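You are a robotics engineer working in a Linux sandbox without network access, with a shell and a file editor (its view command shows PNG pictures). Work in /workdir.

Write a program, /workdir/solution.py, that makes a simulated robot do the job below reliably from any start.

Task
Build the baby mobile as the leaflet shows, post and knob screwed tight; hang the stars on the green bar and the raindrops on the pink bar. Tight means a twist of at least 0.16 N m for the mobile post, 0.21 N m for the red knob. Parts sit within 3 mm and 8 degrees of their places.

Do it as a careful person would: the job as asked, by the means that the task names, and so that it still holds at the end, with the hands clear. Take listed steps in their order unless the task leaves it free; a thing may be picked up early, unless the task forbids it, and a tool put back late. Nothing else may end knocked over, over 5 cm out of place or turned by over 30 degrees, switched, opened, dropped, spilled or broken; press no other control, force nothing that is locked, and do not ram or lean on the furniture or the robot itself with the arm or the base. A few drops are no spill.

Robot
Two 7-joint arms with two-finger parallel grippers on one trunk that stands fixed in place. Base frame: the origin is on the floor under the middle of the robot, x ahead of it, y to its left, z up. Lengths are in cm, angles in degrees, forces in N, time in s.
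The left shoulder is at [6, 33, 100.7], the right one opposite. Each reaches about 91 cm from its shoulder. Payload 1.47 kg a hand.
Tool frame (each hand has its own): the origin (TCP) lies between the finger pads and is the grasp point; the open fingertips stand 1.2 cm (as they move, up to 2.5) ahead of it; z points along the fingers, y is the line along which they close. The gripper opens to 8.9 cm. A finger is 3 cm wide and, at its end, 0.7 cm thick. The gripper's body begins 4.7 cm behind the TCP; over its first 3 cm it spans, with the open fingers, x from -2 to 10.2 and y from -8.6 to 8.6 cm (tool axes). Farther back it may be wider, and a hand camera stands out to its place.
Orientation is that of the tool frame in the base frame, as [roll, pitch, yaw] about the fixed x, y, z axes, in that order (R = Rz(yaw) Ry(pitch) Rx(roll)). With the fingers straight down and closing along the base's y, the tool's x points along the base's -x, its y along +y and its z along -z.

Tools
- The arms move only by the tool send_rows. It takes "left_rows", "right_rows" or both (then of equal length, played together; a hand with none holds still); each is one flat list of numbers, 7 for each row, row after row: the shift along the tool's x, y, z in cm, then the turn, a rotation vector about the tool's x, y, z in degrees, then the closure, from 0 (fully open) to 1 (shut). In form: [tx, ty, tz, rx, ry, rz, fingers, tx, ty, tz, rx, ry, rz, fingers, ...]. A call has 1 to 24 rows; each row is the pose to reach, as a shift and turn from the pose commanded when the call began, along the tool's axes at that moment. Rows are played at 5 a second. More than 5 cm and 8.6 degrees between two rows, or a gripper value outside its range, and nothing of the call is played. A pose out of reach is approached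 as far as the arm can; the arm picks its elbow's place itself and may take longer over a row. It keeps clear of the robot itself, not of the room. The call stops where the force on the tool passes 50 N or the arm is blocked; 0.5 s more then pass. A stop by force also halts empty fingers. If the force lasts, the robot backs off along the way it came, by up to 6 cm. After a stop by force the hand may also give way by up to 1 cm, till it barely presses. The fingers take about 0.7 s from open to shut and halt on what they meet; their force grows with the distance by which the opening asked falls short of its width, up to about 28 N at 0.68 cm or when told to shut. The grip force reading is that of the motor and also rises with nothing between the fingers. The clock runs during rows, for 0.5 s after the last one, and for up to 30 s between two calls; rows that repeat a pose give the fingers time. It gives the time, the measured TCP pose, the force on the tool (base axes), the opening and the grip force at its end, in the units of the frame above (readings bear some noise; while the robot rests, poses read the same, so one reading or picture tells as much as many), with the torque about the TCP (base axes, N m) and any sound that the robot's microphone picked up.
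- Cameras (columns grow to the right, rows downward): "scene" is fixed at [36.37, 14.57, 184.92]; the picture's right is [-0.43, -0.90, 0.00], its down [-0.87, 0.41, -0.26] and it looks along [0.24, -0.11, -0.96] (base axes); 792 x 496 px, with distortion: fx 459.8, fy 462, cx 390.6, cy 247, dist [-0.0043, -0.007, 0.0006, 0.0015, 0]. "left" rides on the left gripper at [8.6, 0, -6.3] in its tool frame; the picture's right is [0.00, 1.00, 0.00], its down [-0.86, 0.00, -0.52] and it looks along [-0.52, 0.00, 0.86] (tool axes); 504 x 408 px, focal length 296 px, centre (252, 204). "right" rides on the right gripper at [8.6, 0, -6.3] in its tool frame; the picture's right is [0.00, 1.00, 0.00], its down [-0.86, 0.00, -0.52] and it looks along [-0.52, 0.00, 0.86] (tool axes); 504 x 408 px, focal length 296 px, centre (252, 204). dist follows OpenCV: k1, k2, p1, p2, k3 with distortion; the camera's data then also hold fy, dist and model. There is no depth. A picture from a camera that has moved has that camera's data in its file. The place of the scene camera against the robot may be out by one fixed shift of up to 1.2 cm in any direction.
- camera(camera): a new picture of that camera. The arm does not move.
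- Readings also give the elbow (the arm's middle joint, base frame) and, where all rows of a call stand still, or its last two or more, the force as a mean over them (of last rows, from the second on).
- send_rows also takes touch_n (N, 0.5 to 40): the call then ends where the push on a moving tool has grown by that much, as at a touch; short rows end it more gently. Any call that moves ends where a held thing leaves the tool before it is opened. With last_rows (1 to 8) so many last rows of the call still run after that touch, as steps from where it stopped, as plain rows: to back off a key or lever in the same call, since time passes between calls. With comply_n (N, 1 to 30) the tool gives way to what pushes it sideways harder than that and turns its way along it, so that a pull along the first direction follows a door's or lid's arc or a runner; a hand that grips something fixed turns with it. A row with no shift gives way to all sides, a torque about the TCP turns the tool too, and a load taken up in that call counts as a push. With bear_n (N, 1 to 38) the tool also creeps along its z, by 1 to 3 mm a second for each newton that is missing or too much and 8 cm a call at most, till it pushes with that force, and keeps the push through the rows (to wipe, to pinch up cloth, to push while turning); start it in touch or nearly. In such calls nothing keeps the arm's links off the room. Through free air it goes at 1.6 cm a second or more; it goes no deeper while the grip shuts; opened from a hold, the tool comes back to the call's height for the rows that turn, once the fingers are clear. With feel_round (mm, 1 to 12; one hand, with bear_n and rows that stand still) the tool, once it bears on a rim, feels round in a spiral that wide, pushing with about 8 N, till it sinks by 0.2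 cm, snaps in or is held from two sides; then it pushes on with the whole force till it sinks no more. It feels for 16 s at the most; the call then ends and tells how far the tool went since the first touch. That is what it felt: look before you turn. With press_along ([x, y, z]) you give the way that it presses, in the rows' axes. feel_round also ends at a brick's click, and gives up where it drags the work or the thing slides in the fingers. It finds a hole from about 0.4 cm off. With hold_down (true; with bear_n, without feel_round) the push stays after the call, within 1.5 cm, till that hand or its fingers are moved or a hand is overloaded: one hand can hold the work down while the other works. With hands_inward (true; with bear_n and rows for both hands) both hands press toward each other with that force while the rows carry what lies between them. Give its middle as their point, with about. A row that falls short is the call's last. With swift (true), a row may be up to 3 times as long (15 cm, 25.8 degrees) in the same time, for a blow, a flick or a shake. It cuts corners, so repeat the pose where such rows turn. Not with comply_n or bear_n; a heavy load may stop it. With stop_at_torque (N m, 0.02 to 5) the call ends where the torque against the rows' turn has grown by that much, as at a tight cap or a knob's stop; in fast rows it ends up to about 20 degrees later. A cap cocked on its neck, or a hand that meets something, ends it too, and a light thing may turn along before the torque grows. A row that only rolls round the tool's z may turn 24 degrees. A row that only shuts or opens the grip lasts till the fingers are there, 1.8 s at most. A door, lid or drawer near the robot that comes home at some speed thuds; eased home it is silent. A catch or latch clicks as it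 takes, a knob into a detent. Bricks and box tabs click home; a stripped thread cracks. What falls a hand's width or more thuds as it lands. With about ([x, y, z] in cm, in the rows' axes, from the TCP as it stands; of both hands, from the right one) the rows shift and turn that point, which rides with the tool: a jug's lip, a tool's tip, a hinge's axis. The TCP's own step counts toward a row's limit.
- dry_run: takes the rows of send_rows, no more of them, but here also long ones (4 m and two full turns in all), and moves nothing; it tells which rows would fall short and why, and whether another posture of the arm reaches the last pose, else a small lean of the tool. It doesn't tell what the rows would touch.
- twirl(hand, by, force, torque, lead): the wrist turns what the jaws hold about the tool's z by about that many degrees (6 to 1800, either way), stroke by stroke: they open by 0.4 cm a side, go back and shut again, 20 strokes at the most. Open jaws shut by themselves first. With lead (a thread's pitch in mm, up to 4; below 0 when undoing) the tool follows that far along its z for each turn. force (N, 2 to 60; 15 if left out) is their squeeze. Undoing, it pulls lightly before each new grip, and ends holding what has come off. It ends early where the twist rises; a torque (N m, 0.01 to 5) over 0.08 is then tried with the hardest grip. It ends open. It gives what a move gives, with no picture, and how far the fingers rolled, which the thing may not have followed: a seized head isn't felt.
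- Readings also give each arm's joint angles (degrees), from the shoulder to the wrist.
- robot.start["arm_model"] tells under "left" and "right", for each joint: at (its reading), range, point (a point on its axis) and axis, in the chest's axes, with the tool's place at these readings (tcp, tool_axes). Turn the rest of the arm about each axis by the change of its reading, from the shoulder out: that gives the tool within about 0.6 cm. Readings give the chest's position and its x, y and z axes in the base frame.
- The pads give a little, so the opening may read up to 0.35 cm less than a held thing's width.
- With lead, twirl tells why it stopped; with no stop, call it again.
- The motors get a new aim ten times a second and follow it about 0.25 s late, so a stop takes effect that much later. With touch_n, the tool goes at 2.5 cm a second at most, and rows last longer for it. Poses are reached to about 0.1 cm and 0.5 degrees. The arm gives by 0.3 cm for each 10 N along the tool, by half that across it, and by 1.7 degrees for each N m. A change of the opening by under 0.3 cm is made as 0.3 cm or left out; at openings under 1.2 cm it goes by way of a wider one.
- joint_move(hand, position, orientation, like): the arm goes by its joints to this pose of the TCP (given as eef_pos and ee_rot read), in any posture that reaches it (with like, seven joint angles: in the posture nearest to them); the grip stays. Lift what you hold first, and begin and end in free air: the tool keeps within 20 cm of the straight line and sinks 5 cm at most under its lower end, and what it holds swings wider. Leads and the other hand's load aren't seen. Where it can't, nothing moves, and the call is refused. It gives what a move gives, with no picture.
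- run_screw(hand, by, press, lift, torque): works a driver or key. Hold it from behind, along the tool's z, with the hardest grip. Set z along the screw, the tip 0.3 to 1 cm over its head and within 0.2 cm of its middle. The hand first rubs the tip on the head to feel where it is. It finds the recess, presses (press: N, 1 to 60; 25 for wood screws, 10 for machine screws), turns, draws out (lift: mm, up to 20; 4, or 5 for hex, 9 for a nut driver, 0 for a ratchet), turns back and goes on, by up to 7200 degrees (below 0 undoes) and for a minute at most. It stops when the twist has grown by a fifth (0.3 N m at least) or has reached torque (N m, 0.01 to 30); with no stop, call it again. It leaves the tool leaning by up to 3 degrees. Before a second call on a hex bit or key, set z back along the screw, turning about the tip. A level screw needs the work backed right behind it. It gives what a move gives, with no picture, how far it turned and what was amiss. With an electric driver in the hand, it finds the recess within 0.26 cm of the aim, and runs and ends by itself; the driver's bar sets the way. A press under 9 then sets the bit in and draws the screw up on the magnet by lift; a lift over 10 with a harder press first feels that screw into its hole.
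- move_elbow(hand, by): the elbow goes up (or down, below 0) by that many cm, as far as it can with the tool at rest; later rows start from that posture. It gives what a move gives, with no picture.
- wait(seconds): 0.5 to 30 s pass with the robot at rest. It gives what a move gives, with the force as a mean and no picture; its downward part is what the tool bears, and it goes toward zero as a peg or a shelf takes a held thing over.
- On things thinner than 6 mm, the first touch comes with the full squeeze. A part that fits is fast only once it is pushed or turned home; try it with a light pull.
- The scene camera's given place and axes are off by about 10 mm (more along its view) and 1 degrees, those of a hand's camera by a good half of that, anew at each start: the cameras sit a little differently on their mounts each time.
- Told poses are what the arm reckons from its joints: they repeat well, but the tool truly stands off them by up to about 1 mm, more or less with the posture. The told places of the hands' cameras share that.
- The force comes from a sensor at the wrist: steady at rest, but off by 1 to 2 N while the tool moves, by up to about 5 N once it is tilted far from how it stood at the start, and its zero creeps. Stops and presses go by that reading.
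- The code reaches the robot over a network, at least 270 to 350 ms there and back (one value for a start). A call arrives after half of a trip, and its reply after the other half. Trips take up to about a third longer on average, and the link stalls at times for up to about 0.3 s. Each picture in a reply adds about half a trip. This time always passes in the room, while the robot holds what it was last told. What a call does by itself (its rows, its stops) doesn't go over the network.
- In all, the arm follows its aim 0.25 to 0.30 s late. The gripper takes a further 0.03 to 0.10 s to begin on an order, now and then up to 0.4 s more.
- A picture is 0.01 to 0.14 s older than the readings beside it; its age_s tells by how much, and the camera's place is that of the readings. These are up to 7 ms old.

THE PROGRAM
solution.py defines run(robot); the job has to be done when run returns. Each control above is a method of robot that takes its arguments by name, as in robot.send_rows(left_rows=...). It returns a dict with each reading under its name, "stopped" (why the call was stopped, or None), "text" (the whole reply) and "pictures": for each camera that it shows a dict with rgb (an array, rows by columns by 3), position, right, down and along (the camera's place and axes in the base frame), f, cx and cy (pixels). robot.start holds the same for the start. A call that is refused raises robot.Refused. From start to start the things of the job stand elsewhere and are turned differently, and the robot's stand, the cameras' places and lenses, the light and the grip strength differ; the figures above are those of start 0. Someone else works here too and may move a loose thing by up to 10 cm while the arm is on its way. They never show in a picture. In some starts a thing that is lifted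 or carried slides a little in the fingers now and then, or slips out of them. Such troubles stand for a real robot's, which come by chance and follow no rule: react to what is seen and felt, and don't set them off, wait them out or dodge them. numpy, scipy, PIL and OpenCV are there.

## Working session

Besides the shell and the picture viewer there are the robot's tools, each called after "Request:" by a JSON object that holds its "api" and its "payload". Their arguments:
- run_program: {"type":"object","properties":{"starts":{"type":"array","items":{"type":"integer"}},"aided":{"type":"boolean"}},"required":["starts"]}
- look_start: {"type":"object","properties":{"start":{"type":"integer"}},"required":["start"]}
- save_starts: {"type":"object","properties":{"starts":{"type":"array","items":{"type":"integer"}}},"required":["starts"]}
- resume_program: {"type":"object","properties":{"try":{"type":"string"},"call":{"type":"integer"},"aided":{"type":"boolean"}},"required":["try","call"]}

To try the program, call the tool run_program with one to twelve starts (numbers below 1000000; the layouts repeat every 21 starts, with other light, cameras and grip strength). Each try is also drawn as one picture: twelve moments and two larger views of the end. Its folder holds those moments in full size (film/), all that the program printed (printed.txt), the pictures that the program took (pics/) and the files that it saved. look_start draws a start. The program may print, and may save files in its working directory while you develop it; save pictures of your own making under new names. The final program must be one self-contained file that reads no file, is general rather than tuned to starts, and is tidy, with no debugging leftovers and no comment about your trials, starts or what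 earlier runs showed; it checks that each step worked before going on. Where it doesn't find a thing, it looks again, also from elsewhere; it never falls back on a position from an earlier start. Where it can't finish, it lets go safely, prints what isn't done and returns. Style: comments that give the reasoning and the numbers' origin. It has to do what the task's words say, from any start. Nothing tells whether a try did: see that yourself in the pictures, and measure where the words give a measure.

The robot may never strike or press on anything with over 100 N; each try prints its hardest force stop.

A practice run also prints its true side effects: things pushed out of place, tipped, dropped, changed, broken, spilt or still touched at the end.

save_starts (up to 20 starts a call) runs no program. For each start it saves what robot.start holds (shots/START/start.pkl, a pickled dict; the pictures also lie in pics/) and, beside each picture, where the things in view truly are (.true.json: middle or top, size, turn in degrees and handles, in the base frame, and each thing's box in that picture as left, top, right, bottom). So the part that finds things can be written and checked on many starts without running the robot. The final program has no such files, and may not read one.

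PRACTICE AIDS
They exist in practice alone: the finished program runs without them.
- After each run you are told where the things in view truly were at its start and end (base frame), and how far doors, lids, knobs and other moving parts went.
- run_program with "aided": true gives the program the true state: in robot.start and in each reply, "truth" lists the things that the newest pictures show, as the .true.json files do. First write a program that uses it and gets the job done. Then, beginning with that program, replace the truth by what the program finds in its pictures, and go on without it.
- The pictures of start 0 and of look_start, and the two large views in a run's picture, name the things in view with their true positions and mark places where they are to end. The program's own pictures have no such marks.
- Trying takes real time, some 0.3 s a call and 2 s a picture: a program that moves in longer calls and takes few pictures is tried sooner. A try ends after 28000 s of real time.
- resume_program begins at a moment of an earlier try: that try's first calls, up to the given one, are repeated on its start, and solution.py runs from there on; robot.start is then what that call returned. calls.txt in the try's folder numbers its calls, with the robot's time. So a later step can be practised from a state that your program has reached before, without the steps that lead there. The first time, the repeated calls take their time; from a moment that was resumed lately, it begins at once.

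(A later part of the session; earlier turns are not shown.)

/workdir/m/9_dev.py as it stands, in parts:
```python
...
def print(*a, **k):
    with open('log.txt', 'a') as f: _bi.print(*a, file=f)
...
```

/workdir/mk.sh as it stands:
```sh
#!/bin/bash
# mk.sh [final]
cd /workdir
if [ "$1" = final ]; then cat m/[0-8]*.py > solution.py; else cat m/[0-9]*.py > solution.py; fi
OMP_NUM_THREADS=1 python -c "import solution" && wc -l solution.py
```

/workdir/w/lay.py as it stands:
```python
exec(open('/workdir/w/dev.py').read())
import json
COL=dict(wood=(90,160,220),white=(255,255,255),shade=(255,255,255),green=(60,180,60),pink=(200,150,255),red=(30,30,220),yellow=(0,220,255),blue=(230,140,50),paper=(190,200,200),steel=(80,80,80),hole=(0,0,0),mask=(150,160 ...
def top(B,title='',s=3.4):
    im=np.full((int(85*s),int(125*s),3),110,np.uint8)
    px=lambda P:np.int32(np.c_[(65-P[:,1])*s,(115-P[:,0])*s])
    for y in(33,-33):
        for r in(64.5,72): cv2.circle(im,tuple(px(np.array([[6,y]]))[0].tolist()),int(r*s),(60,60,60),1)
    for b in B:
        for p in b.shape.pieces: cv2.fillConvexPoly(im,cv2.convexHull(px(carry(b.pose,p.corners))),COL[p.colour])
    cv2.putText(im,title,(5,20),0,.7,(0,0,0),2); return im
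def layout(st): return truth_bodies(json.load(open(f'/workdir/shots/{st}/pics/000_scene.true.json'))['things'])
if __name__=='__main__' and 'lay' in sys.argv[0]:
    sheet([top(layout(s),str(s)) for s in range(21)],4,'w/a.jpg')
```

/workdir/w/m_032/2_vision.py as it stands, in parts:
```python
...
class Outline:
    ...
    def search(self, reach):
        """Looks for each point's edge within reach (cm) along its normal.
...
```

```bash
cd /workdir && echo '{"views":1}' > w/cfg.json && ./mk.sh && export OMP_NUM_THREADS=1 && (python w/mock.py 0 1 2 3 4 5 6 7 8 9 10 > w/mock_a.txt 2>&1 &) ; cd /workdir; OMP_NUM_THREADS=1 timeout 570 python w/mock.py 11 12 13 14 15 16 17 18 19 20 > w/mock_b.txt 2>&1; tail -n 30 w/mock_a.txt w/mock_b.txt
```

```text
2444 solution.py
==> w/mock_a.txt <==
#0 cpu 67 rows 1395: aside knob l [62 48] 0; aside post l [60 55] 0; turn 60; turn 90; turn 90; turn 90; turn 90; turn 90
#1 cpu 81 rows 1285: aside post l [62 55] 0; aside knob l [65 30] 0; turn 90; turn 90; turn 90; turn 90
#2 cpu 82 rows 1601: aside green bar l [65 45] 0; aside pink bar l [65 52] 0; aside post l [68 38] 0; foot [65 18];   slow place_foot 25; aside knob l [75 42] 0; aside drum l [68 -8] 0;   slow make_room 26; turn 90; turn 90; turn 90; turn 90; turn 90; turn 90
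#3 cpu 78 rows 1441: foot [55 -3]; aside post r [62 22] 1; aside post l [65 30] 0;   slow screw 26; turn 90; turn 90; turn 90; turn 90; turn 90; turn 90
#4 cpu 76 rows 1593: aside green bar l [65 40] 0; aside pink bar l [65 32] 0; aside post l [65 48] 0; foot [62  9];   slow place_foot 26; aside knob l [65 25] 0; aside knob l [65 35] 0; turn 30; turn 90; turn 90; turn 90; turn 90; turn 90
#5 cpu 68 rows 1431: aside raindrop r [ 65 -35] 0; aside post l [60 55] 1; aside post l [60 55] 0; turn 90; turn 90; turn 90; turn 90; turn 90; turn 90
#6 cpu 62 rows 1604: foot [62  9]; push pink bar [88 13]; aside pink bar l [58 52] 0; aside post l [65 35] 0; aside knob l [58 35] 0; turn 90; turn 90; turn 90; turn 90; turn 90; turn 90

==> w/mock_b.txt <==
#11 cpu 92 rows 1590: aside green bar l [60 45] 0; foot [56 -1]; aside post l [60 52] 1; aside post l [60 52] 0; aside knob l [62 25] 0; turn 60; turn 90; turn 90; turn 90; turn 90; turn 90
#12 cpu 73 rows 1508: aside green bar l [62 45] 0; aside pink bar l [62 52] 0; foot [64 15]; aside post l [62 35] 0; turn 30; turn 90; turn 90; turn 90; turn 90; turn 90
#13 cpu 66 rows 1526: aside green bar l [62 32] 0; aside pink bar l [62 40] 0; foot [59  3]; aside knob r [62 25] 0; aside post r [62 18] 0; turn 30; turn 90; turn 90; turn 90; turn 90; turn 90
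#14 cpu 71 rows 1612: aside green bar l [62 28] 0; aside post l [62 35] 0; foot [58  2]; aside pink bar l [65 42] 0; aside drum r [62 20] 0; turn 90; turn 90; turn 90; turn 90; turn 90; turn 90
#15 cpu 74 rows 1494: foot [61  7]; aside pink bar l [65 38] 0; aside drum l [72 35] 0; aside post l [72 45] 0; turn 60; turn 90; turn 90; turn 90; turn 90; turn 90
#16 cpu 50 rows 1388: foot [59  3]; aside post l [62 50] 0; turn 60; turn 90; turn 90; turn 90; turn 90; turn 90
#17 cpu 63 rows 1429: aside post l [60 55] 1; aside post l [60 55] 0; aside knob l [65 32] 0; turn 60; turn 90; turn 90; turn 90; turn 90; turn 90
#18 cpu 67 rows 1334: foot [59  3]; aside post l [62 50] 1; aside post l [60 52] 0; aside knob l [65 30] 0; turn 90; turn 90; turn 90; turn 90
```

```bash
cd /workdir && OMP_NUM_THREADS=1 timeout 570 python w/mock.py 19 20 > w/mock_c.txt 2>&1; sleep 100; cat w/mock_c.txt; tail -n 4 w/mock_a.txt; pgrep -f mock.py
```

```text
#19 cpu 72 rows 1338: aside post l [58 58] 0; foot [60  5]; aside knob l [65 32] 0; turn 60; turn 90; turn 90; turn 90
#20 cpu 60 rows 1477: foot [61  7]; aside post l [55 48] 0; aside knob l [65 35] 0; turn 90; turn 90; turn 90; turn 90; turn 90; turn 90
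#7 cpu 57 rows 1336: aside post l [65 42] 0; foot [57 -0]; turn 105; turn 105; turn 90; turn 90; turn 90
#8 cpu 61 rows 1672: aside green bar l [60 28] 0; aside drum l [62 38] 0; foot [57  0]; push pink bar [80 10]; aside post r [62 20] 0; aside knob l [62 28] 0; turn 90; turn 90; turn 90; turn 90; turn 90; turn 90
#9 cpu 48 rows 1380: foot [60  5]; aside knob l [62 50] 0; aside post l [58 58] 0; turn 90; turn 150; turn 90; turn 90; turn 90
#10 cpu 75 rows 1125: aside star l [50 70] 0; aside raindrop l [40 70] 0; aside post l [55 60] 0; turn 90; turn 90
```

Request:
{"api": "run_program", "payload": {"starts": [126,127,128,129,130,131,132,133,134,135,136,137], "aided": false}}

```text
start 126: the program ran to its end; ended at 1505 s after 843 calls; force stops 0; side effects: none; picture: runs/041_start126/film.png
truly, at the start (base frame, cm): mobile foot middle [58.6, 2.3, 75.9], turned 176.0 degrees; mobile drum middle [71.7, 17.8, 75.5], turned -98.0 degrees; green cross bar middle [54.0, 29.3, 74.8], turned -88.0 degrees; pink cross bar middle [60.5, 26.8, 74.8], turned 86.0 degrees; wooden star middle [58.9, -13.0, 74.8], turned -85.0 degrees; wooden star middle [76.2, -25.4, 74.8], turned -123.0 degrees; wooden raindrop middle [59.2, -24.9, 74.8], turned -118.0 degrees; wooden raindrop middle [79.2, -13.8, 74.8], turned -83.0 degrees; mobile post middle [69.1, 28.0, 76.1], turned 175.0 degrees; red knob middle [73.4, 2.8, 75.4], turned 120.0 degrees
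truly, at the end (base frame, cm): mobile foot middle [59.4, 1.8, 75.9], turned 45.0 degrees; mobile drum middle [59.3, 1.8, 94.9], turned 92.0 degrees; green cross bar middle [59.4, 1.8, 97.2], turned -170.0 degrees; pink cross bar middle [59.4, 1.8, 97.2], turned -80.0 degrees; wooden star middle [70.4, 3.9, 93.9], turned 99.0 degrees; wooden star middle [48.2, -0.2, 93.9], turned -79.0 degrees; wooden raindrop middle [57.4, 13.0, 93.4], turned -170.0 degrees; wooden raindrop middle [61.3, -9.5, 93.4], turned 10.0 degrees; mobile post middle [59.4, 1.8, 87.8], turned 37.0 degrees; red knob middle [59.4, 1.8, 99.4], turned 120.0 degrees
solution.py:2364: UserWarning: Gimbal lock detected. Setting third angle to zero since it is not possible to uniquely determine all angles.
  if after: after(self, r, *a, **k)

start 127: the program ran to its end; ended at 1494 s after 860 calls; force stops 0; side effects: none; picture: runs/041_start127/film.png
truly, at the start (base frame, cm): mobile foot middle [59.3, 4.0, 75.9], turned 12.0 degrees; mobile drum middle [71.2, 40.8, 75.5], turned -175.0 degrees; green cross bar middle [52.3, 29.5, 74.8], turned 79.0 degrees; pink cross bar middle [59.9, 33.7, 74.8], turned 90.0 degrees; wooden star middle [56.5, -15.1, 74.8], turned -95.0 degrees; wooden star middle [70.6, -22.1, 74.8], turned -86.0 degrees; wooden raindrop middle [59.2, -27.3, 74.8], turned -70.0 degrees; wooden raindrop middle [69.0, -12.5, 74.8], turned -91.0 degrees; mobile post middle [78.3, 28.0, 75.6], turned 163.0 degrees; red knob middle [72.2, 17.9, 75.4], turned -134.0 degrees
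truly, at the end (base frame, cm): mobile foot middle [60.6, 3.6, 75.9], turned 115.0 degrees; mobile drum middle [60.7, 3.6, 94.9], turned -30.0 degrees; green cross bar middle [60.7, 3.7, 97.2], turned 172.0 degrees; pink cross bar middle [60.7, 3.7, 97.2], turned 83.0 degrees; wooden star middle [49.7, 5.1, 93.9], turned -97.0 degrees; wooden star middle [71.7, 2.3, 93.9], turned 83.0 degrees; wooden raindrop middle [61.9, 15.0, 93.4], turned 174.0 degrees; wooden raindrop middle [59.4, -7.6, 93.4], turned -6.0 degrees; mobile post middle [60.6, 3.6, 87.8], turned -80.0 degrees; red knob middle [60.6, 3.6, 99.4], turned 148.0 degrees

start 128: the program ran to its end; ended at 2054 s after 1104 calls; force stops 0; side effects: none; picture: runs/041_start128/film.png
truly, at the start (base frame, cm): mobile foot middle [67.9, -6.7, 75.9], turned -178.0 degrees; mobile drum middle [85.4, 18.3, 75.5], turned -22.0 degrees; green cross bar middle [64.1, 29.7, 74.8], turned 94.0 degrees; pink cross bar middle [70.2, 21.0, 74.8], turned -90.0 degrees; wooden star middle [68.1, -22.3, 74.8], turned -84.0 degrees; wooden star middle [81.6, -32.7, 74.8], turned -98.0 degrees; wooden raindrop middle [68.1, -32.7, 74.8], turned -95.0 degrees; wooden raindrop middle [80.6, -22.5, 74.8], turned -81.0 degrees; mobile post middle [60.9, 7.8, 75.2], turned 138.0 degrees; red knob middle [74.9, 31.2, 75.4], turned 174.0 degrees
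truly, at the end (base frame, cm): mobile foot middle [67.6, 32.0, 75.9], turned 160.0 degrees; mobile drum middle [67.6, 32.0, 94.9], turned 20.0 degrees; green cross bar middle [67.7, 32.0, 97.2], turned 162.0 degrees; pink cross bar middle [67.7, 32.1, 97.2], turned -107.0 degrees; wooden star middle [78.5, 28.5, 93.9], turned 72.0 degrees; wooden star middle [56.9, 35.6, 93.9], turned -108.0 degrees; wooden raindrop middle [71.0, 42.8, 93.4], turned 163.0 degrees; wooden raindrop middle [64.4, 21.2, 93.4], turned -18.0 degrees; mobile post middle [67.6, 32.0, 87.8], turned 161.0 degrees; red knob middle [67.6, 32.0, 99.4], turned -91.0 degrees

start 129: the program ran to its end; ended at 1710 s after 929 calls; force stops 0; side effects: none; picture: runs/041_start129/film.png
truly, at the start (base frame, cm): mobile foot middle [62.2, -7.1, 75.9], turned -156.0 degrees; mobile drum middle [85.5, 25.6, 75.5], turned 71.0 degrees; green cross bar middle [53.8, 23.6, 74.8], turned 78.0 degrees; pink cross bar middle [73.7, 33.9, 74.8], turned -95.0 degrees; wooden star middle [58.8, -22.9, 74.8], turned -70.0 degrees; wooden star middle [70.3, -30.0, 74.8], turned -90.0 degrees; wooden raindrop middle [70.7, -38.9, 74.8], turned -75.0 degrees; wooden raindrop middle [71.8, -21.7, 74.8], turned -87.0 degrees; mobile post middle [87.1, -0.1, 75.6], turned 26.0 degrees; red knob middle [69.4, 7.5, 75.4], turned 142.0 degrees
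truly, at the end (base frame, cm): mobile foot middle [57.3, -1.2, 75.9], turned 31.0 degrees; mobile drum middle [57.2, -1.2, 94.9], turned -63.0 degrees; green cross bar middle [57.3, -1.3, 97.2], turned -161.0 degrees; pink cross bar middle [57.3, -1.3, 97.2], turned -72.0 degrees; wooden star middle [46.7, -4.8, 93.9], turned -71.0 degrees; wooden star middle [68.0, 2.4, 93.9], turned 109.0 degrees; wooden raindrop middle [53.7, 9.6, 93.4], turned -161.0 degrees; wooden raindrop middle [60.7, -12.1, 93.4], turned 18.0 degrees; mobile post middle [57.3, -1.2, 87.8], turned 3.0 degrees; red knob middle [57.3, -1.2, 99.4], turned 44.0 degrees
solution.py:2364: UserWarning: Gimbal lock detected. Setting third angle to zero since it is not possible to uniquely determine all angles.
  if after: after(self, r, *a, **k)

start 130: the program ran to its end; ended at 1731 s after 986 calls; force stops 0; side effects: none; picture: runs/041_start130/film.png
truly, at the start (base frame, cm): mobile foot middle [63.3, -7.3, 75.9], turned 106.0 degrees; mobile drum middle [80.1, 20.3, 75.5], turned -78.0 degrees; green cross bar middle [59.3, 19.0, 74.8], turned -89.0 degrees; pink cross bar middle [65.2, 21.0, 74.8], turned -90.0 degrees; wooden star middle [62.3, -23.3, 74.8], turned -89.0 degrees; wooden star middle [80.3, -36.8, 74.8], turned -77.0 degrees; wooden raindrop middle [67.1, -34.6, 74.8], turned -115.0 degrees; wooden raindrop middle [75.9, -21.6, 74.8], turned -106.0 degrees; mobile post middle [71.7, 15.6, 75.6], turned -102.0 degrees; red knob middle [79.2, 0.3, 75.4], turned 50.0 degrees
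truly, at the end (base frame, cm): mobile foot middle [62.0, 6.7, 75.9], turned 8.0 degrees; mobile drum middle [62.0, 6.7, 94.9], turned 179.0 degrees; green cross bar middle [62.0, 6.8, 97.2], turned -162.0 degrees; pink cross bar middle [62.0, 6.8, 97.2], turned -73.0 degrees; wooden star middle [51.1, 3.4, 93.9], turned -72.0 degrees; wooden star middle [72.9, 10.3, 93.9], turned 108.0 degrees; wooden raindrop middle [58.6, 17.6, 93.4], turned -163.0 degrees; wooden raindrop middle [65.4, -4.1, 93.4], turned 17.0 degrees; mobile post middle [62.0, 6.7, 87.8], turned 83.0 degrees; red knob middle [62.0, 6.7, 99.4], turned -5.0 degrees

start 131: the program ran to its end; ended at 1523 s after 864 calls; force stops 0; side effects: none; picture: runs/041_start131/film.png
truly, at the start (base frame, cm): mobile foot middle [60.7, 3.0, 75.9], turned 74.0 degrees; mobile drum middle [71.7, 32.6, 75.5], turned 161.0 degrees; green cross bar middle [52.6, 33.3, 74.8], turned -97.0 degrees; pink cross bar middle [61.0, 34.5, 74.8], turned 92.0 degrees; wooden star middle [57.2, -13.1, 74.8], turned -53.0 degrees; wooden star middle [72.9, -24.7, 74.8], turned -109.0 degrees; wooden raindrop middle [58.8, -25.7, 74.8], turned -63.0 degrees; wooden raindrop middle [70.0, -12.2, 74.8], turned -97.0 degrees; mobile post middle [89.7, 19.5, 75.6], turned -74.0 degrees; red knob middle [74.4, 22.5, 75.4], turned -139.0 degrees
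truly, at the end (base frame, cm): mobile foot middle [61.6, 2.5, 75.9], turned -106.0 degrees; mobile drum middle [61.6, 2.5, 94.9], turned -60.0 degrees; green cross bar middle [61.6, 2.5, 97.2], turned -7.0 degrees; pink cross bar middle [61.5, 2.5, 97.2], turned -99.0 degrees; wooden star middle [50.3, 4.0, 93.9], turned -97.0 degrees; wooden star middle [72.7, 1.1, 93.9], turned 82.0 degrees; wooden raindrop middle [63.2, 13.7, 93.4], turned 171.0 degrees; wooden raindrop middle [59.9, -8.9, 93.4], turned -8.0 degrees; mobile post middle [61.6, 2.5, 87.8], turned -15.0 degrees; red knob middle [61.6, 2.5, 99.4], turned 99.0 degrees
solution.py:2364: UserWarning: Gimbal lock detected. Setting third angle to zero since it is not possible to uniquely determine all angles.
  if after: after(self, r, *a, **k)

start 132: the program ran to its end; ended at 1731 s after 994 calls; force stops 0; side effects: none; picture: runs/041_start132/film.png
truly, at the start (base frame, cm): mobile foot middle [69.2, -2.8, 75.9], turned -11.0 degrees; mobile drum middle [77.5, 31.0, 75.5], turned -174.0 degrees; green cross bar middle [57.5, 37.3, 74.8], turned 49.0 degrees; pink cross bar middle [87.5, 12.8, 74.8], turned -78.0 degrees; wooden star middle [56.7, -17.2, 74.8], turned -74.0 degrees; wooden star middle [76.2, -25.4, 74.8], turned -86.0 degrees; wooden raindrop middle [63.5, -34.1, 74.8], turned -87.0 degrees; wooden raindrop middle [73.5, -16.3, 74.8], turned -89.0 degrees; mobile post middle [67.8, 17.8, 75.6], turned 153.0 degrees; red knob middle [54.7, 0.1, 75.4], turned -149.0 degrees
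truly, at the end (base frame, cm): mobile foot middle [63.1, 8.6, 75.9], turned -178.0 degrees; mobile drum middle [63.1, 8.5, 94.9], turned -7.0 degrees; green cross bar middle [63.1, 8.6, 97.2], turned -162.0 degrees; pink cross bar middle [63.1, 8.6, 97.2], turned 107.0 degrees; wooden star middle [52.3, 5.2, 93.9], turned -73.0 degrees; wooden star middle [74.0, 12.1, 93.9], turned 108.0 degrees; wooden raindrop middle [66.5, -2.4, 93.4], turned 17.0 degrees; wooden raindrop middle [59.7, 19.5, 93.4], turned -162.0 degrees; mobile post middle [63.1, 8.6, 87.8], turned -31.0 degrees; red knob middle [63.1, 8.6, 99.4], turned -96.0 degrees

start 133: the program ran to its end; ended at 1460 s after 807 calls; force stops 0; side effects: none; picture: runs/041_start133/film.png
truly, at the start (base frame, cm): mobile foot middle [70.6, -4.0, 75.9], turned 3.0 degrees; mobile drum middle [75.5, 23.2, 75.5], turned 100.0 degrees; green cross bar middle [51.4, 25.6, 74.8], turned -86.0 degrees; pink cross bar middle [59.0, 33.6, 74.8], turned 101.0 degrees; wooden star middle [57.0, -23.5, 74.8], turned -117.0 degrees; wooden star middle [72.1, -30.8, 74.8], turned -84.0 degrees; wooden raindrop middle [54.9, -36.4, 74.8], turned -97.0 degrees; wooden raindrop middle [71.8, -19.9, 74.8], turned -88.0 degrees; mobile post middle [56.0, -1.0, 75.6], turned -69.0 degrees; red knob middle [68.1, 19.7, 75.4], turned -138.0 degrees; leaflet middle [93.7, -37.0, 87.3], turned -78.0 degrees
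truly, at the end (base frame, cm): mobile foot middle [58.1, -0.7, 75.9], turned -88.0 degrees; mobile drum middle [58.1, -0.7, 94.9], turned -30.0 degrees; green cross bar middle [58.1, -0.7, 97.2], turned -161.0 degrees; pink cross bar middle [58.1, -0.7, 97.2], turned 109.0 degrees; wooden star middle [68.8, 3.1, 93.9], turned 109.0 degrees; wooden star middle [47.7, -4.2, 93.9], turned -71.0 degrees; wooden raindrop middle [54.5, 9.9, 93.4], turned -162.0 degrees; wooden raindrop middle [61.7, -11.3, 93.4], turned 18.0 degrees; mobile post middle [58.1, -0.7, 87.8], turned -123.0 degrees; red knob middle [58.1, -0.7, 99.4], turned -154.0 degrees
solution.py:2364: UserWarning: Gimbal lock detected. Setting third angle to zero since it is not possible to uniquely determine all angles.
  if after: after(self, r, *a, **k)

start 134: the program ran to its end; ended at 1701 s after 951 calls; force stops 0; side effects: none; picture: runs/041_start134/film.png
truly, at the start (base frame, cm): mobile foot middle [60.7, -15.6, 75.9], turned -160.0 degrees; mobile drum middle [64.7, 1.3, 75.5], turned -19.0 degrees; green cross bar middle [54.2, 10.4, 74.8], turned -101.0 degrees; pink cross bar middle [79.9, 10.4, 74.8], turned 95.0 degrees; wooden star middle [57.6, -34.0, 74.8], turned -72.0 degrees; wooden star middle [74.8, -47.0, 74.8], turned -85.0 degrees; wooden raindrop middle [56.1, -43.6, 74.8], turned -76.0 degrees; wooden raindrop middle [78.5, -35.0, 74.8], turned -105.0 degrees; mobile post middle [87.4, -16.3, 75.6], turned -163.0 degrees; red knob middle [62.0, 9.7, 75.4], turned 134.0 degrees
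truly, at the end (base frame, cm): mobile foot middle [57.0, -2.0, 75.9], turned 43.0 degrees; mobile drum middle [56.9, -2.0, 94.9], turned 178.0 degrees; green cross bar middle [57.0, -2.0, 97.2], turned -156.0 degrees; pink cross bar middle [57.0, -2.0, 97.2], turned -67.0 degrees; wooden star middle [46.6, -6.5, 93.9], turned -66.0 degrees; wooden star middle [67.4, 2.7, 93.9], turned 114.0 degrees; wooden raindrop middle [52.6, 8.4, 93.4], turned -157.0 degrees; wooden raindrop middle [61.5, -12.5, 93.4], turned 23.0 degrees; mobile post middle [57.0, -2.0, 87.8], turned -153.0 degrees; red knob middle [57.0, -2.0, 99.4], turned 38.0 degrees

start 135: the program ran to its end; ended at 1613 s after 926 calls; force stops 0; side effects: none; picture: runs/041_start135/film.png
truly, at the start (base frame, cm): mobile foot middle [62.3, 3.4, 75.9], turned 175.0 degrees; mobile drum middle [77.3, 31.8, 75.5], turned -176.0 degrees; green cross bar middle [55.1, 37.7, 74.8], turned 93.0 degrees; pink cross bar middle [60.2, 31.0, 74.8], turned -90.0 degrees; wooden star middle [58.5, -11.5, 74.8], turned -67.0 degrees; wooden star middle [76.2, -23.3, 74.8], turned -127.0 degrees; wooden raindrop middle [60.8, -22.8, 74.8], turned -74.0 degrees; wooden raindrop middle [77.9, -9.1, 74.8], turned -83.0 degrees; mobile post middle [73.6, 21.3, 75.6], turned 0.0 degrees; red knob middle [84.1, -0.2, 75.4], turned 27.0 degrees
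truly, at the end (base frame, cm): mobile foot middle [61.6, 5.0, 75.9], turned 171.0 degrees; mobile drum middle [61.6, 5.0, 94.9], turned 179.0 degrees; green cross bar middle [61.6, 5.1, 97.2], turned 147.0 degrees; pink cross bar middle [61.6, 5.1, 97.2], turned -122.0 degrees; wooden star middle [52.0, 11.3, 93.9], turned -123.0 degrees; wooden star middle [71.1, -1.1, 93.9], turned 57.0 degrees; wooden raindrop middle [67.6, 14.7, 93.4], turned 148.0 degrees; wooden raindrop middle [55.5, -4.6, 93.4], turned -32.0 degrees; mobile post middle [61.6, 5.0, 87.8], turned 169.0 degrees; red knob middle [61.6, 5.0, 99.4], turned 40.0 degrees

start 136: the program ran to its end; ended at 1477 s after 828 calls; force stops 0; side effects: none; picture: runs/041_start136/film.png
truly, at the start (base frame, cm): mobile foot middle [56.0, 33.2, 75.9], turned -139.0 degrees; mobile drum middle [49.1, 50.2, 75.5], turned 175.0 degrees; green cross bar middle [32.3, 43.7, 74.8], turned -44.0 degrees; pink cross bar middle [31.0, 52.5, 74.8], turned -44.0 degrees; wooden star middle [59.7, 18.1, 74.8], turned -49.0 degrees; wooden star middle [82.2, 18.2, 74.8], turned -19.0 degrees; wooden raindrop middle [70.2, 8.2, 74.8], turned -48.0 degrees; wooden raindrop middle [76.6, 30.5, 74.8], turned -44.0 degrees; mobile post middle [63.1, 58.4, 75.6], turned -7.0 degrees; red knob middle [37.4, 59.1, 75.4], turned -72.0 degrees
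truly, at the end (base frame, cm): mobile foot middle [56.1, 33.5, 75.9], turned 67.0 degrees; mobile drum middle [56.1, 33.4, 94.9], turned -8.0 degrees; green cross bar middle [56.1, 33.4, 97.2], turned 21.0 degrees; pink cross bar middle [56.1, 33.4, 97.2], turned 109.0 degrees; wooden star middle [45.5, 29.4, 93.9], turned -70.0 degrees; wooden star middle [66.7, 37.4, 93.9], turned 110.0 degrees; wooden raindrop middle [59.7, 23.0, 93.4], turned 19.0 degrees; wooden raindrop middle [52.3, 44.3, 93.4], turned -161.0 degrees; mobile post middle [56.1, 33.5, 87.8], turned -141.0 degrees; red knob middle [56.1, 33.5, 99.4], turned 165.0 degrees

start 137: the program ran to its end; ended at 2038 s after 1063 calls; force stops 0; side effects: none; picture: runs/041_start137/film.png
truly, at the start (base frame, cm): mobile foot middle [65.9, -6.5, 75.9], turned -28.0 degrees; mobile drum middle [68.2, 24.9, 75.5], turned 176.0 degrees; green cross bar middle [52.6, 15.8, 74.8], turned 90.0 degrees; pink cross bar middle [60.2, 25.9, 74.8], turned -95.0 degrees; wooden star middle [59.2, -22.4, 74.8], turned -105.0 degrees; wooden star middle [73.5, -32.4, 74.8], turned -111.0 degrees; wooden raindrop middle [59.5, -34.6, 74.8], turned -108.0 degrees; wooden raindrop middle [73.3, -23.0, 74.8], turned -94.0 degrees; mobile post middle [88.0, 1.3, 75.6], turned -79.0 degrees; red knob middle [79.3, 15.0, 75.4], turned -119.0 degrees
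truly, at the end (base frame, cm): mobile foot middle [57.0, -1.3, 75.9], turned -159.0 degrees; mobile drum middle [57.0, -1.3, 94.9], turned 14.0 degrees; green cross bar middle [57.0, -1.3, 97.2], turned 17.0 degrees; pink cross bar middle [57.0, -1.3, 97.2], turned 107.0 degrees; wooden star middle [46.0, -4.6, 93.9], turned -73.0 degrees; wooden star middle [67.8, 2.0, 93.9], turned 107.0 degrees; wooden raindrop middle [53.7, 9.7, 93.4], turned -163.0 degrees; wooden raindrop middle [60.2, -12.2, 93.4], turned 17.0 degrees; mobile post middle [57.0, -1.3, 87.8], turned -68.0 degrees; red knob middle [57.0, -1.3, 99.4], turned -110.0 degrees
solution.py:2364: UserWarning: Gimbal lock detected. Setting third angle to zero since it is not possible to uniquely determine all angles.
  if after: after(self, r, *a, **k)
```

```bash
cd /workdir && for s in 126 127 128 129 130 131 132 133 134 135 136 137; do echo "== $s"; f=runs/041_start$s/log.txt; grep -E "TROUBLE|SOUND|REFUSED|Not done|Traceback|slow|END" $f | cut -c1-220; done; ls runs/041_start126 | head -20
```

```text
== 126
[676 1202s]    slow choose_ornament 10
[843 1504s] END cpu 198
== 127
[860 1494s] END cpu 177
== 128
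[1104 2053s] END cpu 275
== 129
[601 1090s]    slow choose_ornament 11
[727 1334s] TROUBLE the right fingers met something < approach < take < fetch < hang
[766 1397s]    slow choose_ornament 19
[929 1710s] END cpu 232
== 130
[436 787s] TROUBLE the green bar is not where it was < sight < take < fetch < stack
[986 1730s] END cpu 207
== 131
[543 931s]    slow choose_ornament 9
[702 1216s]    slow choose_ornament 13
[864 1523s] END cpu 197
== 132
[994 1730s] END cpu 195
== 133
[644 1157s]    slow choose_ornament 9
[807 1459s] END cpu 186
== 134
[951 1700s] END cpu 207
== 135
[698 1190s]    slow route 12
[718 1239s]    slow choose_ornament 8
[865 1501s] TROUBLE the raindrop cannot be taken as planned < take < move_aside < fetch < hang
[888 1544s]    slow choose_ornament 8
[926 1613s] END cpu 209
== 136
[589 1028s]    slow choose_ornament 13
[658 1168s] TROUBLE the star cannot be taken as planned < take < fetch < hang
[828 1477s] END cpu 205
== 137
[127 304s]    SOUND ['heard: thud']
[127 304s] TROUBLE the post slipped out of the fingers < send < play < travel < go < set_down < move_aside < fetch < start_thread < screw
[176 407s] TROUBLE the post slipped out of the fingers < send < play < line < take < move_aside < fetch < start_thread < screw
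[240 538s] TROUBLE the post slipped out of the fingers < send < play < travel < go < bring < start_thread < screw
[902 1727s]    slow choose_ornament 11
[1063 2037s] END cpu 269
calls.txt
film
film.png
log.txt
pics
printed.txt
solution.py
state_0.pkl
state_238.pkl
state_272.pkl
state_308.pkl
state_343.pkl
state_51.pkl
state_517.pkl
state_583.pkl
state_676.pkl
state_748.pkl
state_80.pkl
state_839.pkl
view_100.pkl
```

View /workdir/runs/041_start128/film.png

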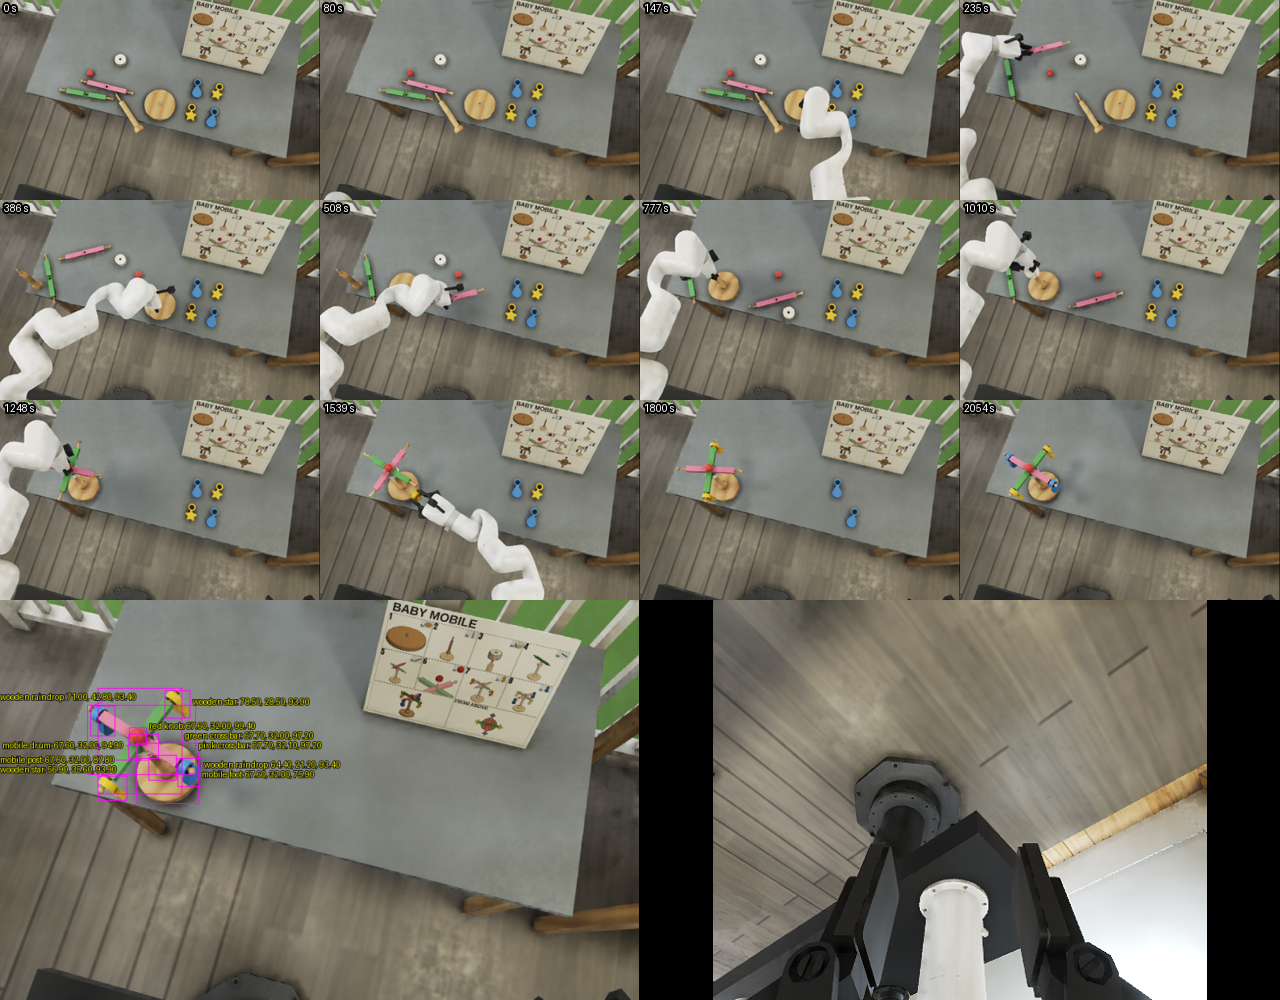

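```bash
cd /workdir && cat > w/tw.py <<'EOF'
import re,sys
import numpy as np
for d in sys.argv[1:]:
    out={}; cur=None; idle=None
    for l in open(f'runs/{d}/log.txt'):
        m=re.search(r'\] tighten (\w+)',l)
        if m: cur=m.group(1); out.setdefault(cur,[])
        if '=== STEP' in l: cur=None
        if cur and ' grip ' in l: out[cur].append([])
        m=re.search(r"send \{'bear_n': \d+\}.* T \[([^\]]*)\]",l)
        if cur and m and out[cur]: out[cur][-1].append(float(m.group(1).split()[2]))
    print(d, {k:[round(max(s),2) if s else None for s in v] for k,v in out.items()}, 'idle', {k:round(float(np.median(v[0])),2) for k,v in out.items()})
EOF
python w/tw.py $(cd runs; ls -d 041_*); W=200 w/L 041_start137 100 260 | cut -c1-200
```

```text
041_start126 {'post': [0.05, 0.05, 0.05, 0.06, 0.26], 'knob': [0.05, 0.05, 0.05, 0.05, 0.04, 0.06, 0.05, 0.34]} idle {'post': 0.04, 'knob': 0.04}
041_start127 {'post': [0.04, 0.04, 0.03, 0.03, 0.01, 0.25, 0.25], 'knob': [0.04, 0.04, 0.04, 0.04, 0.04, 0.04, 0.04, 0.3]} idle {'post': 0.04, 'knob': 0.03}
041_start128 {'post': [0.05, 0.05, 0.05, 0.05, 0.23, 0.22, 0.25], 'knob': [0.04, 0.04, 0.04, 0.04, 0.05, 0.04, 0.04, 0.31]} idle {'post': 0.05, 'knob': 0.04}
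041_start129 {'post': [0.04, 0.05, 0.03, 0.04, 0.25], 'knob': [0.03, 0.03, 0.03, 0.04, 0.03, 0.04, 0.03, 0.28]} idle {'post': 0.04, 'knob': 0.02}
041_start130 {'post': [0.04, 0.05, 0.04, 0.04, 0.25], 'knob': [0.03, 0.04, 0.04, 0.04, 0.04, 0.03, 0.04, 0.31]} idle {'post': 0.04, 'knob': 0.02}
041_start131 {'post': [0.02, 0.02, 0.03, 0.03, 0.24], 'knob': [0.02, 0.02, 0.02, 0.02, 0.02, 0.02, 0.02, 0.27, 0.27, 0.3]} idle {'post': 0.02, 'knob': 0.02}
041_start132 {'post': [0.04, 0.04, 0.04, 0.03, 0.24], 'knob': [0.02, 0.03, 0.03, 0.03, 0.03, 0.03, 0.03, 0.28, 0.29]} idle {'post': 0.04, 'knob': 0.01}
041_start133 {'post': [0.03, 0.03, 0.02, 0.03, 0.22], 'knob': [0.02, 0.01, 0.02, 0.02, 0.02, 0.02, 0.02, 0.35]} idle {'post': 0.02, 'knob': 0.01}
041_start134 {'post': [0.04, 0.04, 0.04, 0.04, 0.23, 0.23], 'knob': [0.03, 0.03, 0.04, 0.02, 0.03, 0.04, 0.03, 0.3]} idle {'post': 0.04, 'knob': 0.03}
041_start135 {'post': [0.03, 0.02, 0.03, 0.02, 0.2, 0.19, 0.22], 'knob': [0.02, 0.01, 0.01, 0.0, 0.02, 0.01, 0.02, 0.28]} idle {'post': 0.03, 'knob': 0.01}
041_start136 {'post': [0.04, 0.05, 0.05, 0.04, 0.2, 0.25], 'knob': [0.04, 0.03, 0.04, 0.03, 0.03, 0.04, 0.03, 0.24, 0.26, 0.29]} idle {'post': 0.04, 'knob': 0.04}
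041_start137 {'post': [0.05, 0.05, 0.04, 0.04, 0.27], 'knob': [0.03, 0.04, 0.03, 0.03, 0.03, 0.03, 0.04, 0.28, 0.31]} idle {'post': 0.04, 'knob': 0.02}
[103] foot 0.97 n 210 [56.13 -0.98 74.02] [-0.1 0.1 0.7] 
[103] === STEP 3 make_room 
[103] === STEP 4 screw post 0.16
[103] start_thread post
[103] move_aside post 
[103] take left post 
[109] post 0.96 n 188 [85.87 12.4 76.31] [-179.9 86.7 101.] 
[113] post 0.97 n 363 [85.81 12.43 76.41] [178.9 86.6 99.7] 
[117] post 0.98 n 373 [85.8 12.46 76.43] [178.7 86.6 99.5] 
[123] grip left True 2.49/2.5 27.9 [85.59 8.23 77.92] [149.4 9.5 93.4] F [0.1 0.4 0.2]
[126] set_down left 
[127] SOUND [heard: thud]
[127] TROUBLE the post slipped out of the fingers < send < play < travel < go < set_down < move_aside < fetch < start_thread < screw
[129] === STEP 4 screw post 0.16
[129] find post
[138] post 0.92 n 281 [90.21 28.28 76.34] [-179.7 86.6 81.9] 
[138] start_thread post
[138] move_aside post 
[138] take left post 
[142] post 0.96 n 213 [90.34 28.14 76.31] [179.9 86.7 81.2] 
[145] post 0.97 n 437 [90.32 28.16 76.35] [-179.6 86.7 81.7] 
[149] grip left True 2.49/2.5 27.8 [88.16 21.28 77.71] [149.7 -3.5 81.3] F [0.1 0.3 0.5]
[152] set_down left 
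[155] post 0.93 n 156 [7.02 0. 2.13] [91.3 -60.1 -91.2] held 
[155] in hand [7.03 -0. 2.1] [90.3 -60. -90.2] first [7.03 -0.02 2.08] [90.9 -60.1 -90.9] 
[157] send {touch_n: 3.0} stopped in row 11 (left hand): the force on the to [64.24 52.49 78.] [-179.9 -3.4 -0.1] F [-0.2 0. 0.5] T [-0.01 -0.01 0.01] h=-0.08
[161] post 0.92 n 216 [71.39 52.86 76.36] [-96.7 59.9 84.8] 
[161] move_aside post 
[161] take left post 
[164] post 0.97 n 178 [71.33 52.83 76.34] [-97. 59.8 84.4] 
[167] post 0.98 n 352 [71.36 52.85 76.46] [-97.2 59.8 84.2] 
[173] grip left True 2.44/2.5 28.0 [59.27 52.73 77.04] [179.8 -3.5 0.1] F [0.6 0.3 0.5]
[176] TROUBLE the post slipped out of the fingers < send < play < line < take < move_aside < fetch < start_thread < screw
[178] === STEP 4 screw post 0.16
[178] find foot
[188] foot 0.95 n 273 [56.1 -0.95 74.33] [-1.8 0.6 1.] 
[188] find post
[197] post 0.95 n 290 [71.2 52.7 76.42] [180. 86.5 -0.2] 
[197] start_thread post
[197] move_aside post 
[197] take left post 
[201] post 0.97 n 177 [71.2 52.79 76.34] [-179.8 86.5 0.] 
[204] post 0.98 n 358 [71.21 52.77 76.44] [179.3 86.5 -1.] 
[210] grip left True 2.49/2.5 28.5 [59.1 52.84 77.04] [179.8 -3.5 -0.3] F [0.5 0.2 0.5]
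[213] set_down left 
[216] post 0.91 n 119 [12.04 0.02 1.36] [81.7 -89.9 -81.6] held 
[216] in hand [11.89 0.03 1.41] [53.4 -89.9 -53.2] first [12.2 -0.01 1.29] [-137.1 -89.9 137.] 
[218] send {touch_n: 3.0} stopped in row 10 (left hand): the force on the to [59.27 53.71 86.08] [59.9 90. 0.] F [0.5 0.6 0.6] T [0.04 0.03 -0.13] h=-2.21
[222] post 0.87 n 160 [59.97 52.53 74.] [0.3 0.1 -59.5] 
[222] take left post 
[225] post 0.88 n 110 [59.88 52.31 74.] [-0.1 -0. -59.4] 
[228] post 0.92 n 276 [59.92 52.32 74.01] [0.1 0. -58.2] 
[234] grip left True 2.49/2.5 28.2 [59.84 52.36 92.46] [179.6 0.2 32.] F [0.4 0.1 0.7]
[239] post 0.62 n 92 [0.8 -0.01 19.93] [-177.3 0. 90.2] held 
[239] in hand [0.79 0.03 20.] [-177.2 0.1 90.2] first [0.12 -0.04 18.38] [-179.9 -0.1 89.9] 
[239] fetched left goal tool [56.23 -1.11 96.41] [-179.9 2.8 -43.7] in hand [0.79 0.03 20.] [-177.2 0.1 90.2]
[239] bring left 
[240] TROUBLE the post slipped out of the fingers < send < play < travel < go < bring < start_thread < screw
[242] === STEP 4 screw post 0.16
[242] find post
[251] post 0.84 n 176 [59.99 49.37 74.06] [-0. 0. -1.6] 
[251] start_thread post
[251] take left post 
[255] post 0.88 n 113 [59.98 49.38 74.] [0. 0.1 -0.7] 
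[258] post 0.91 n 268 [59.99 49.39 74.03] [0. -0.1 3.6] 
```

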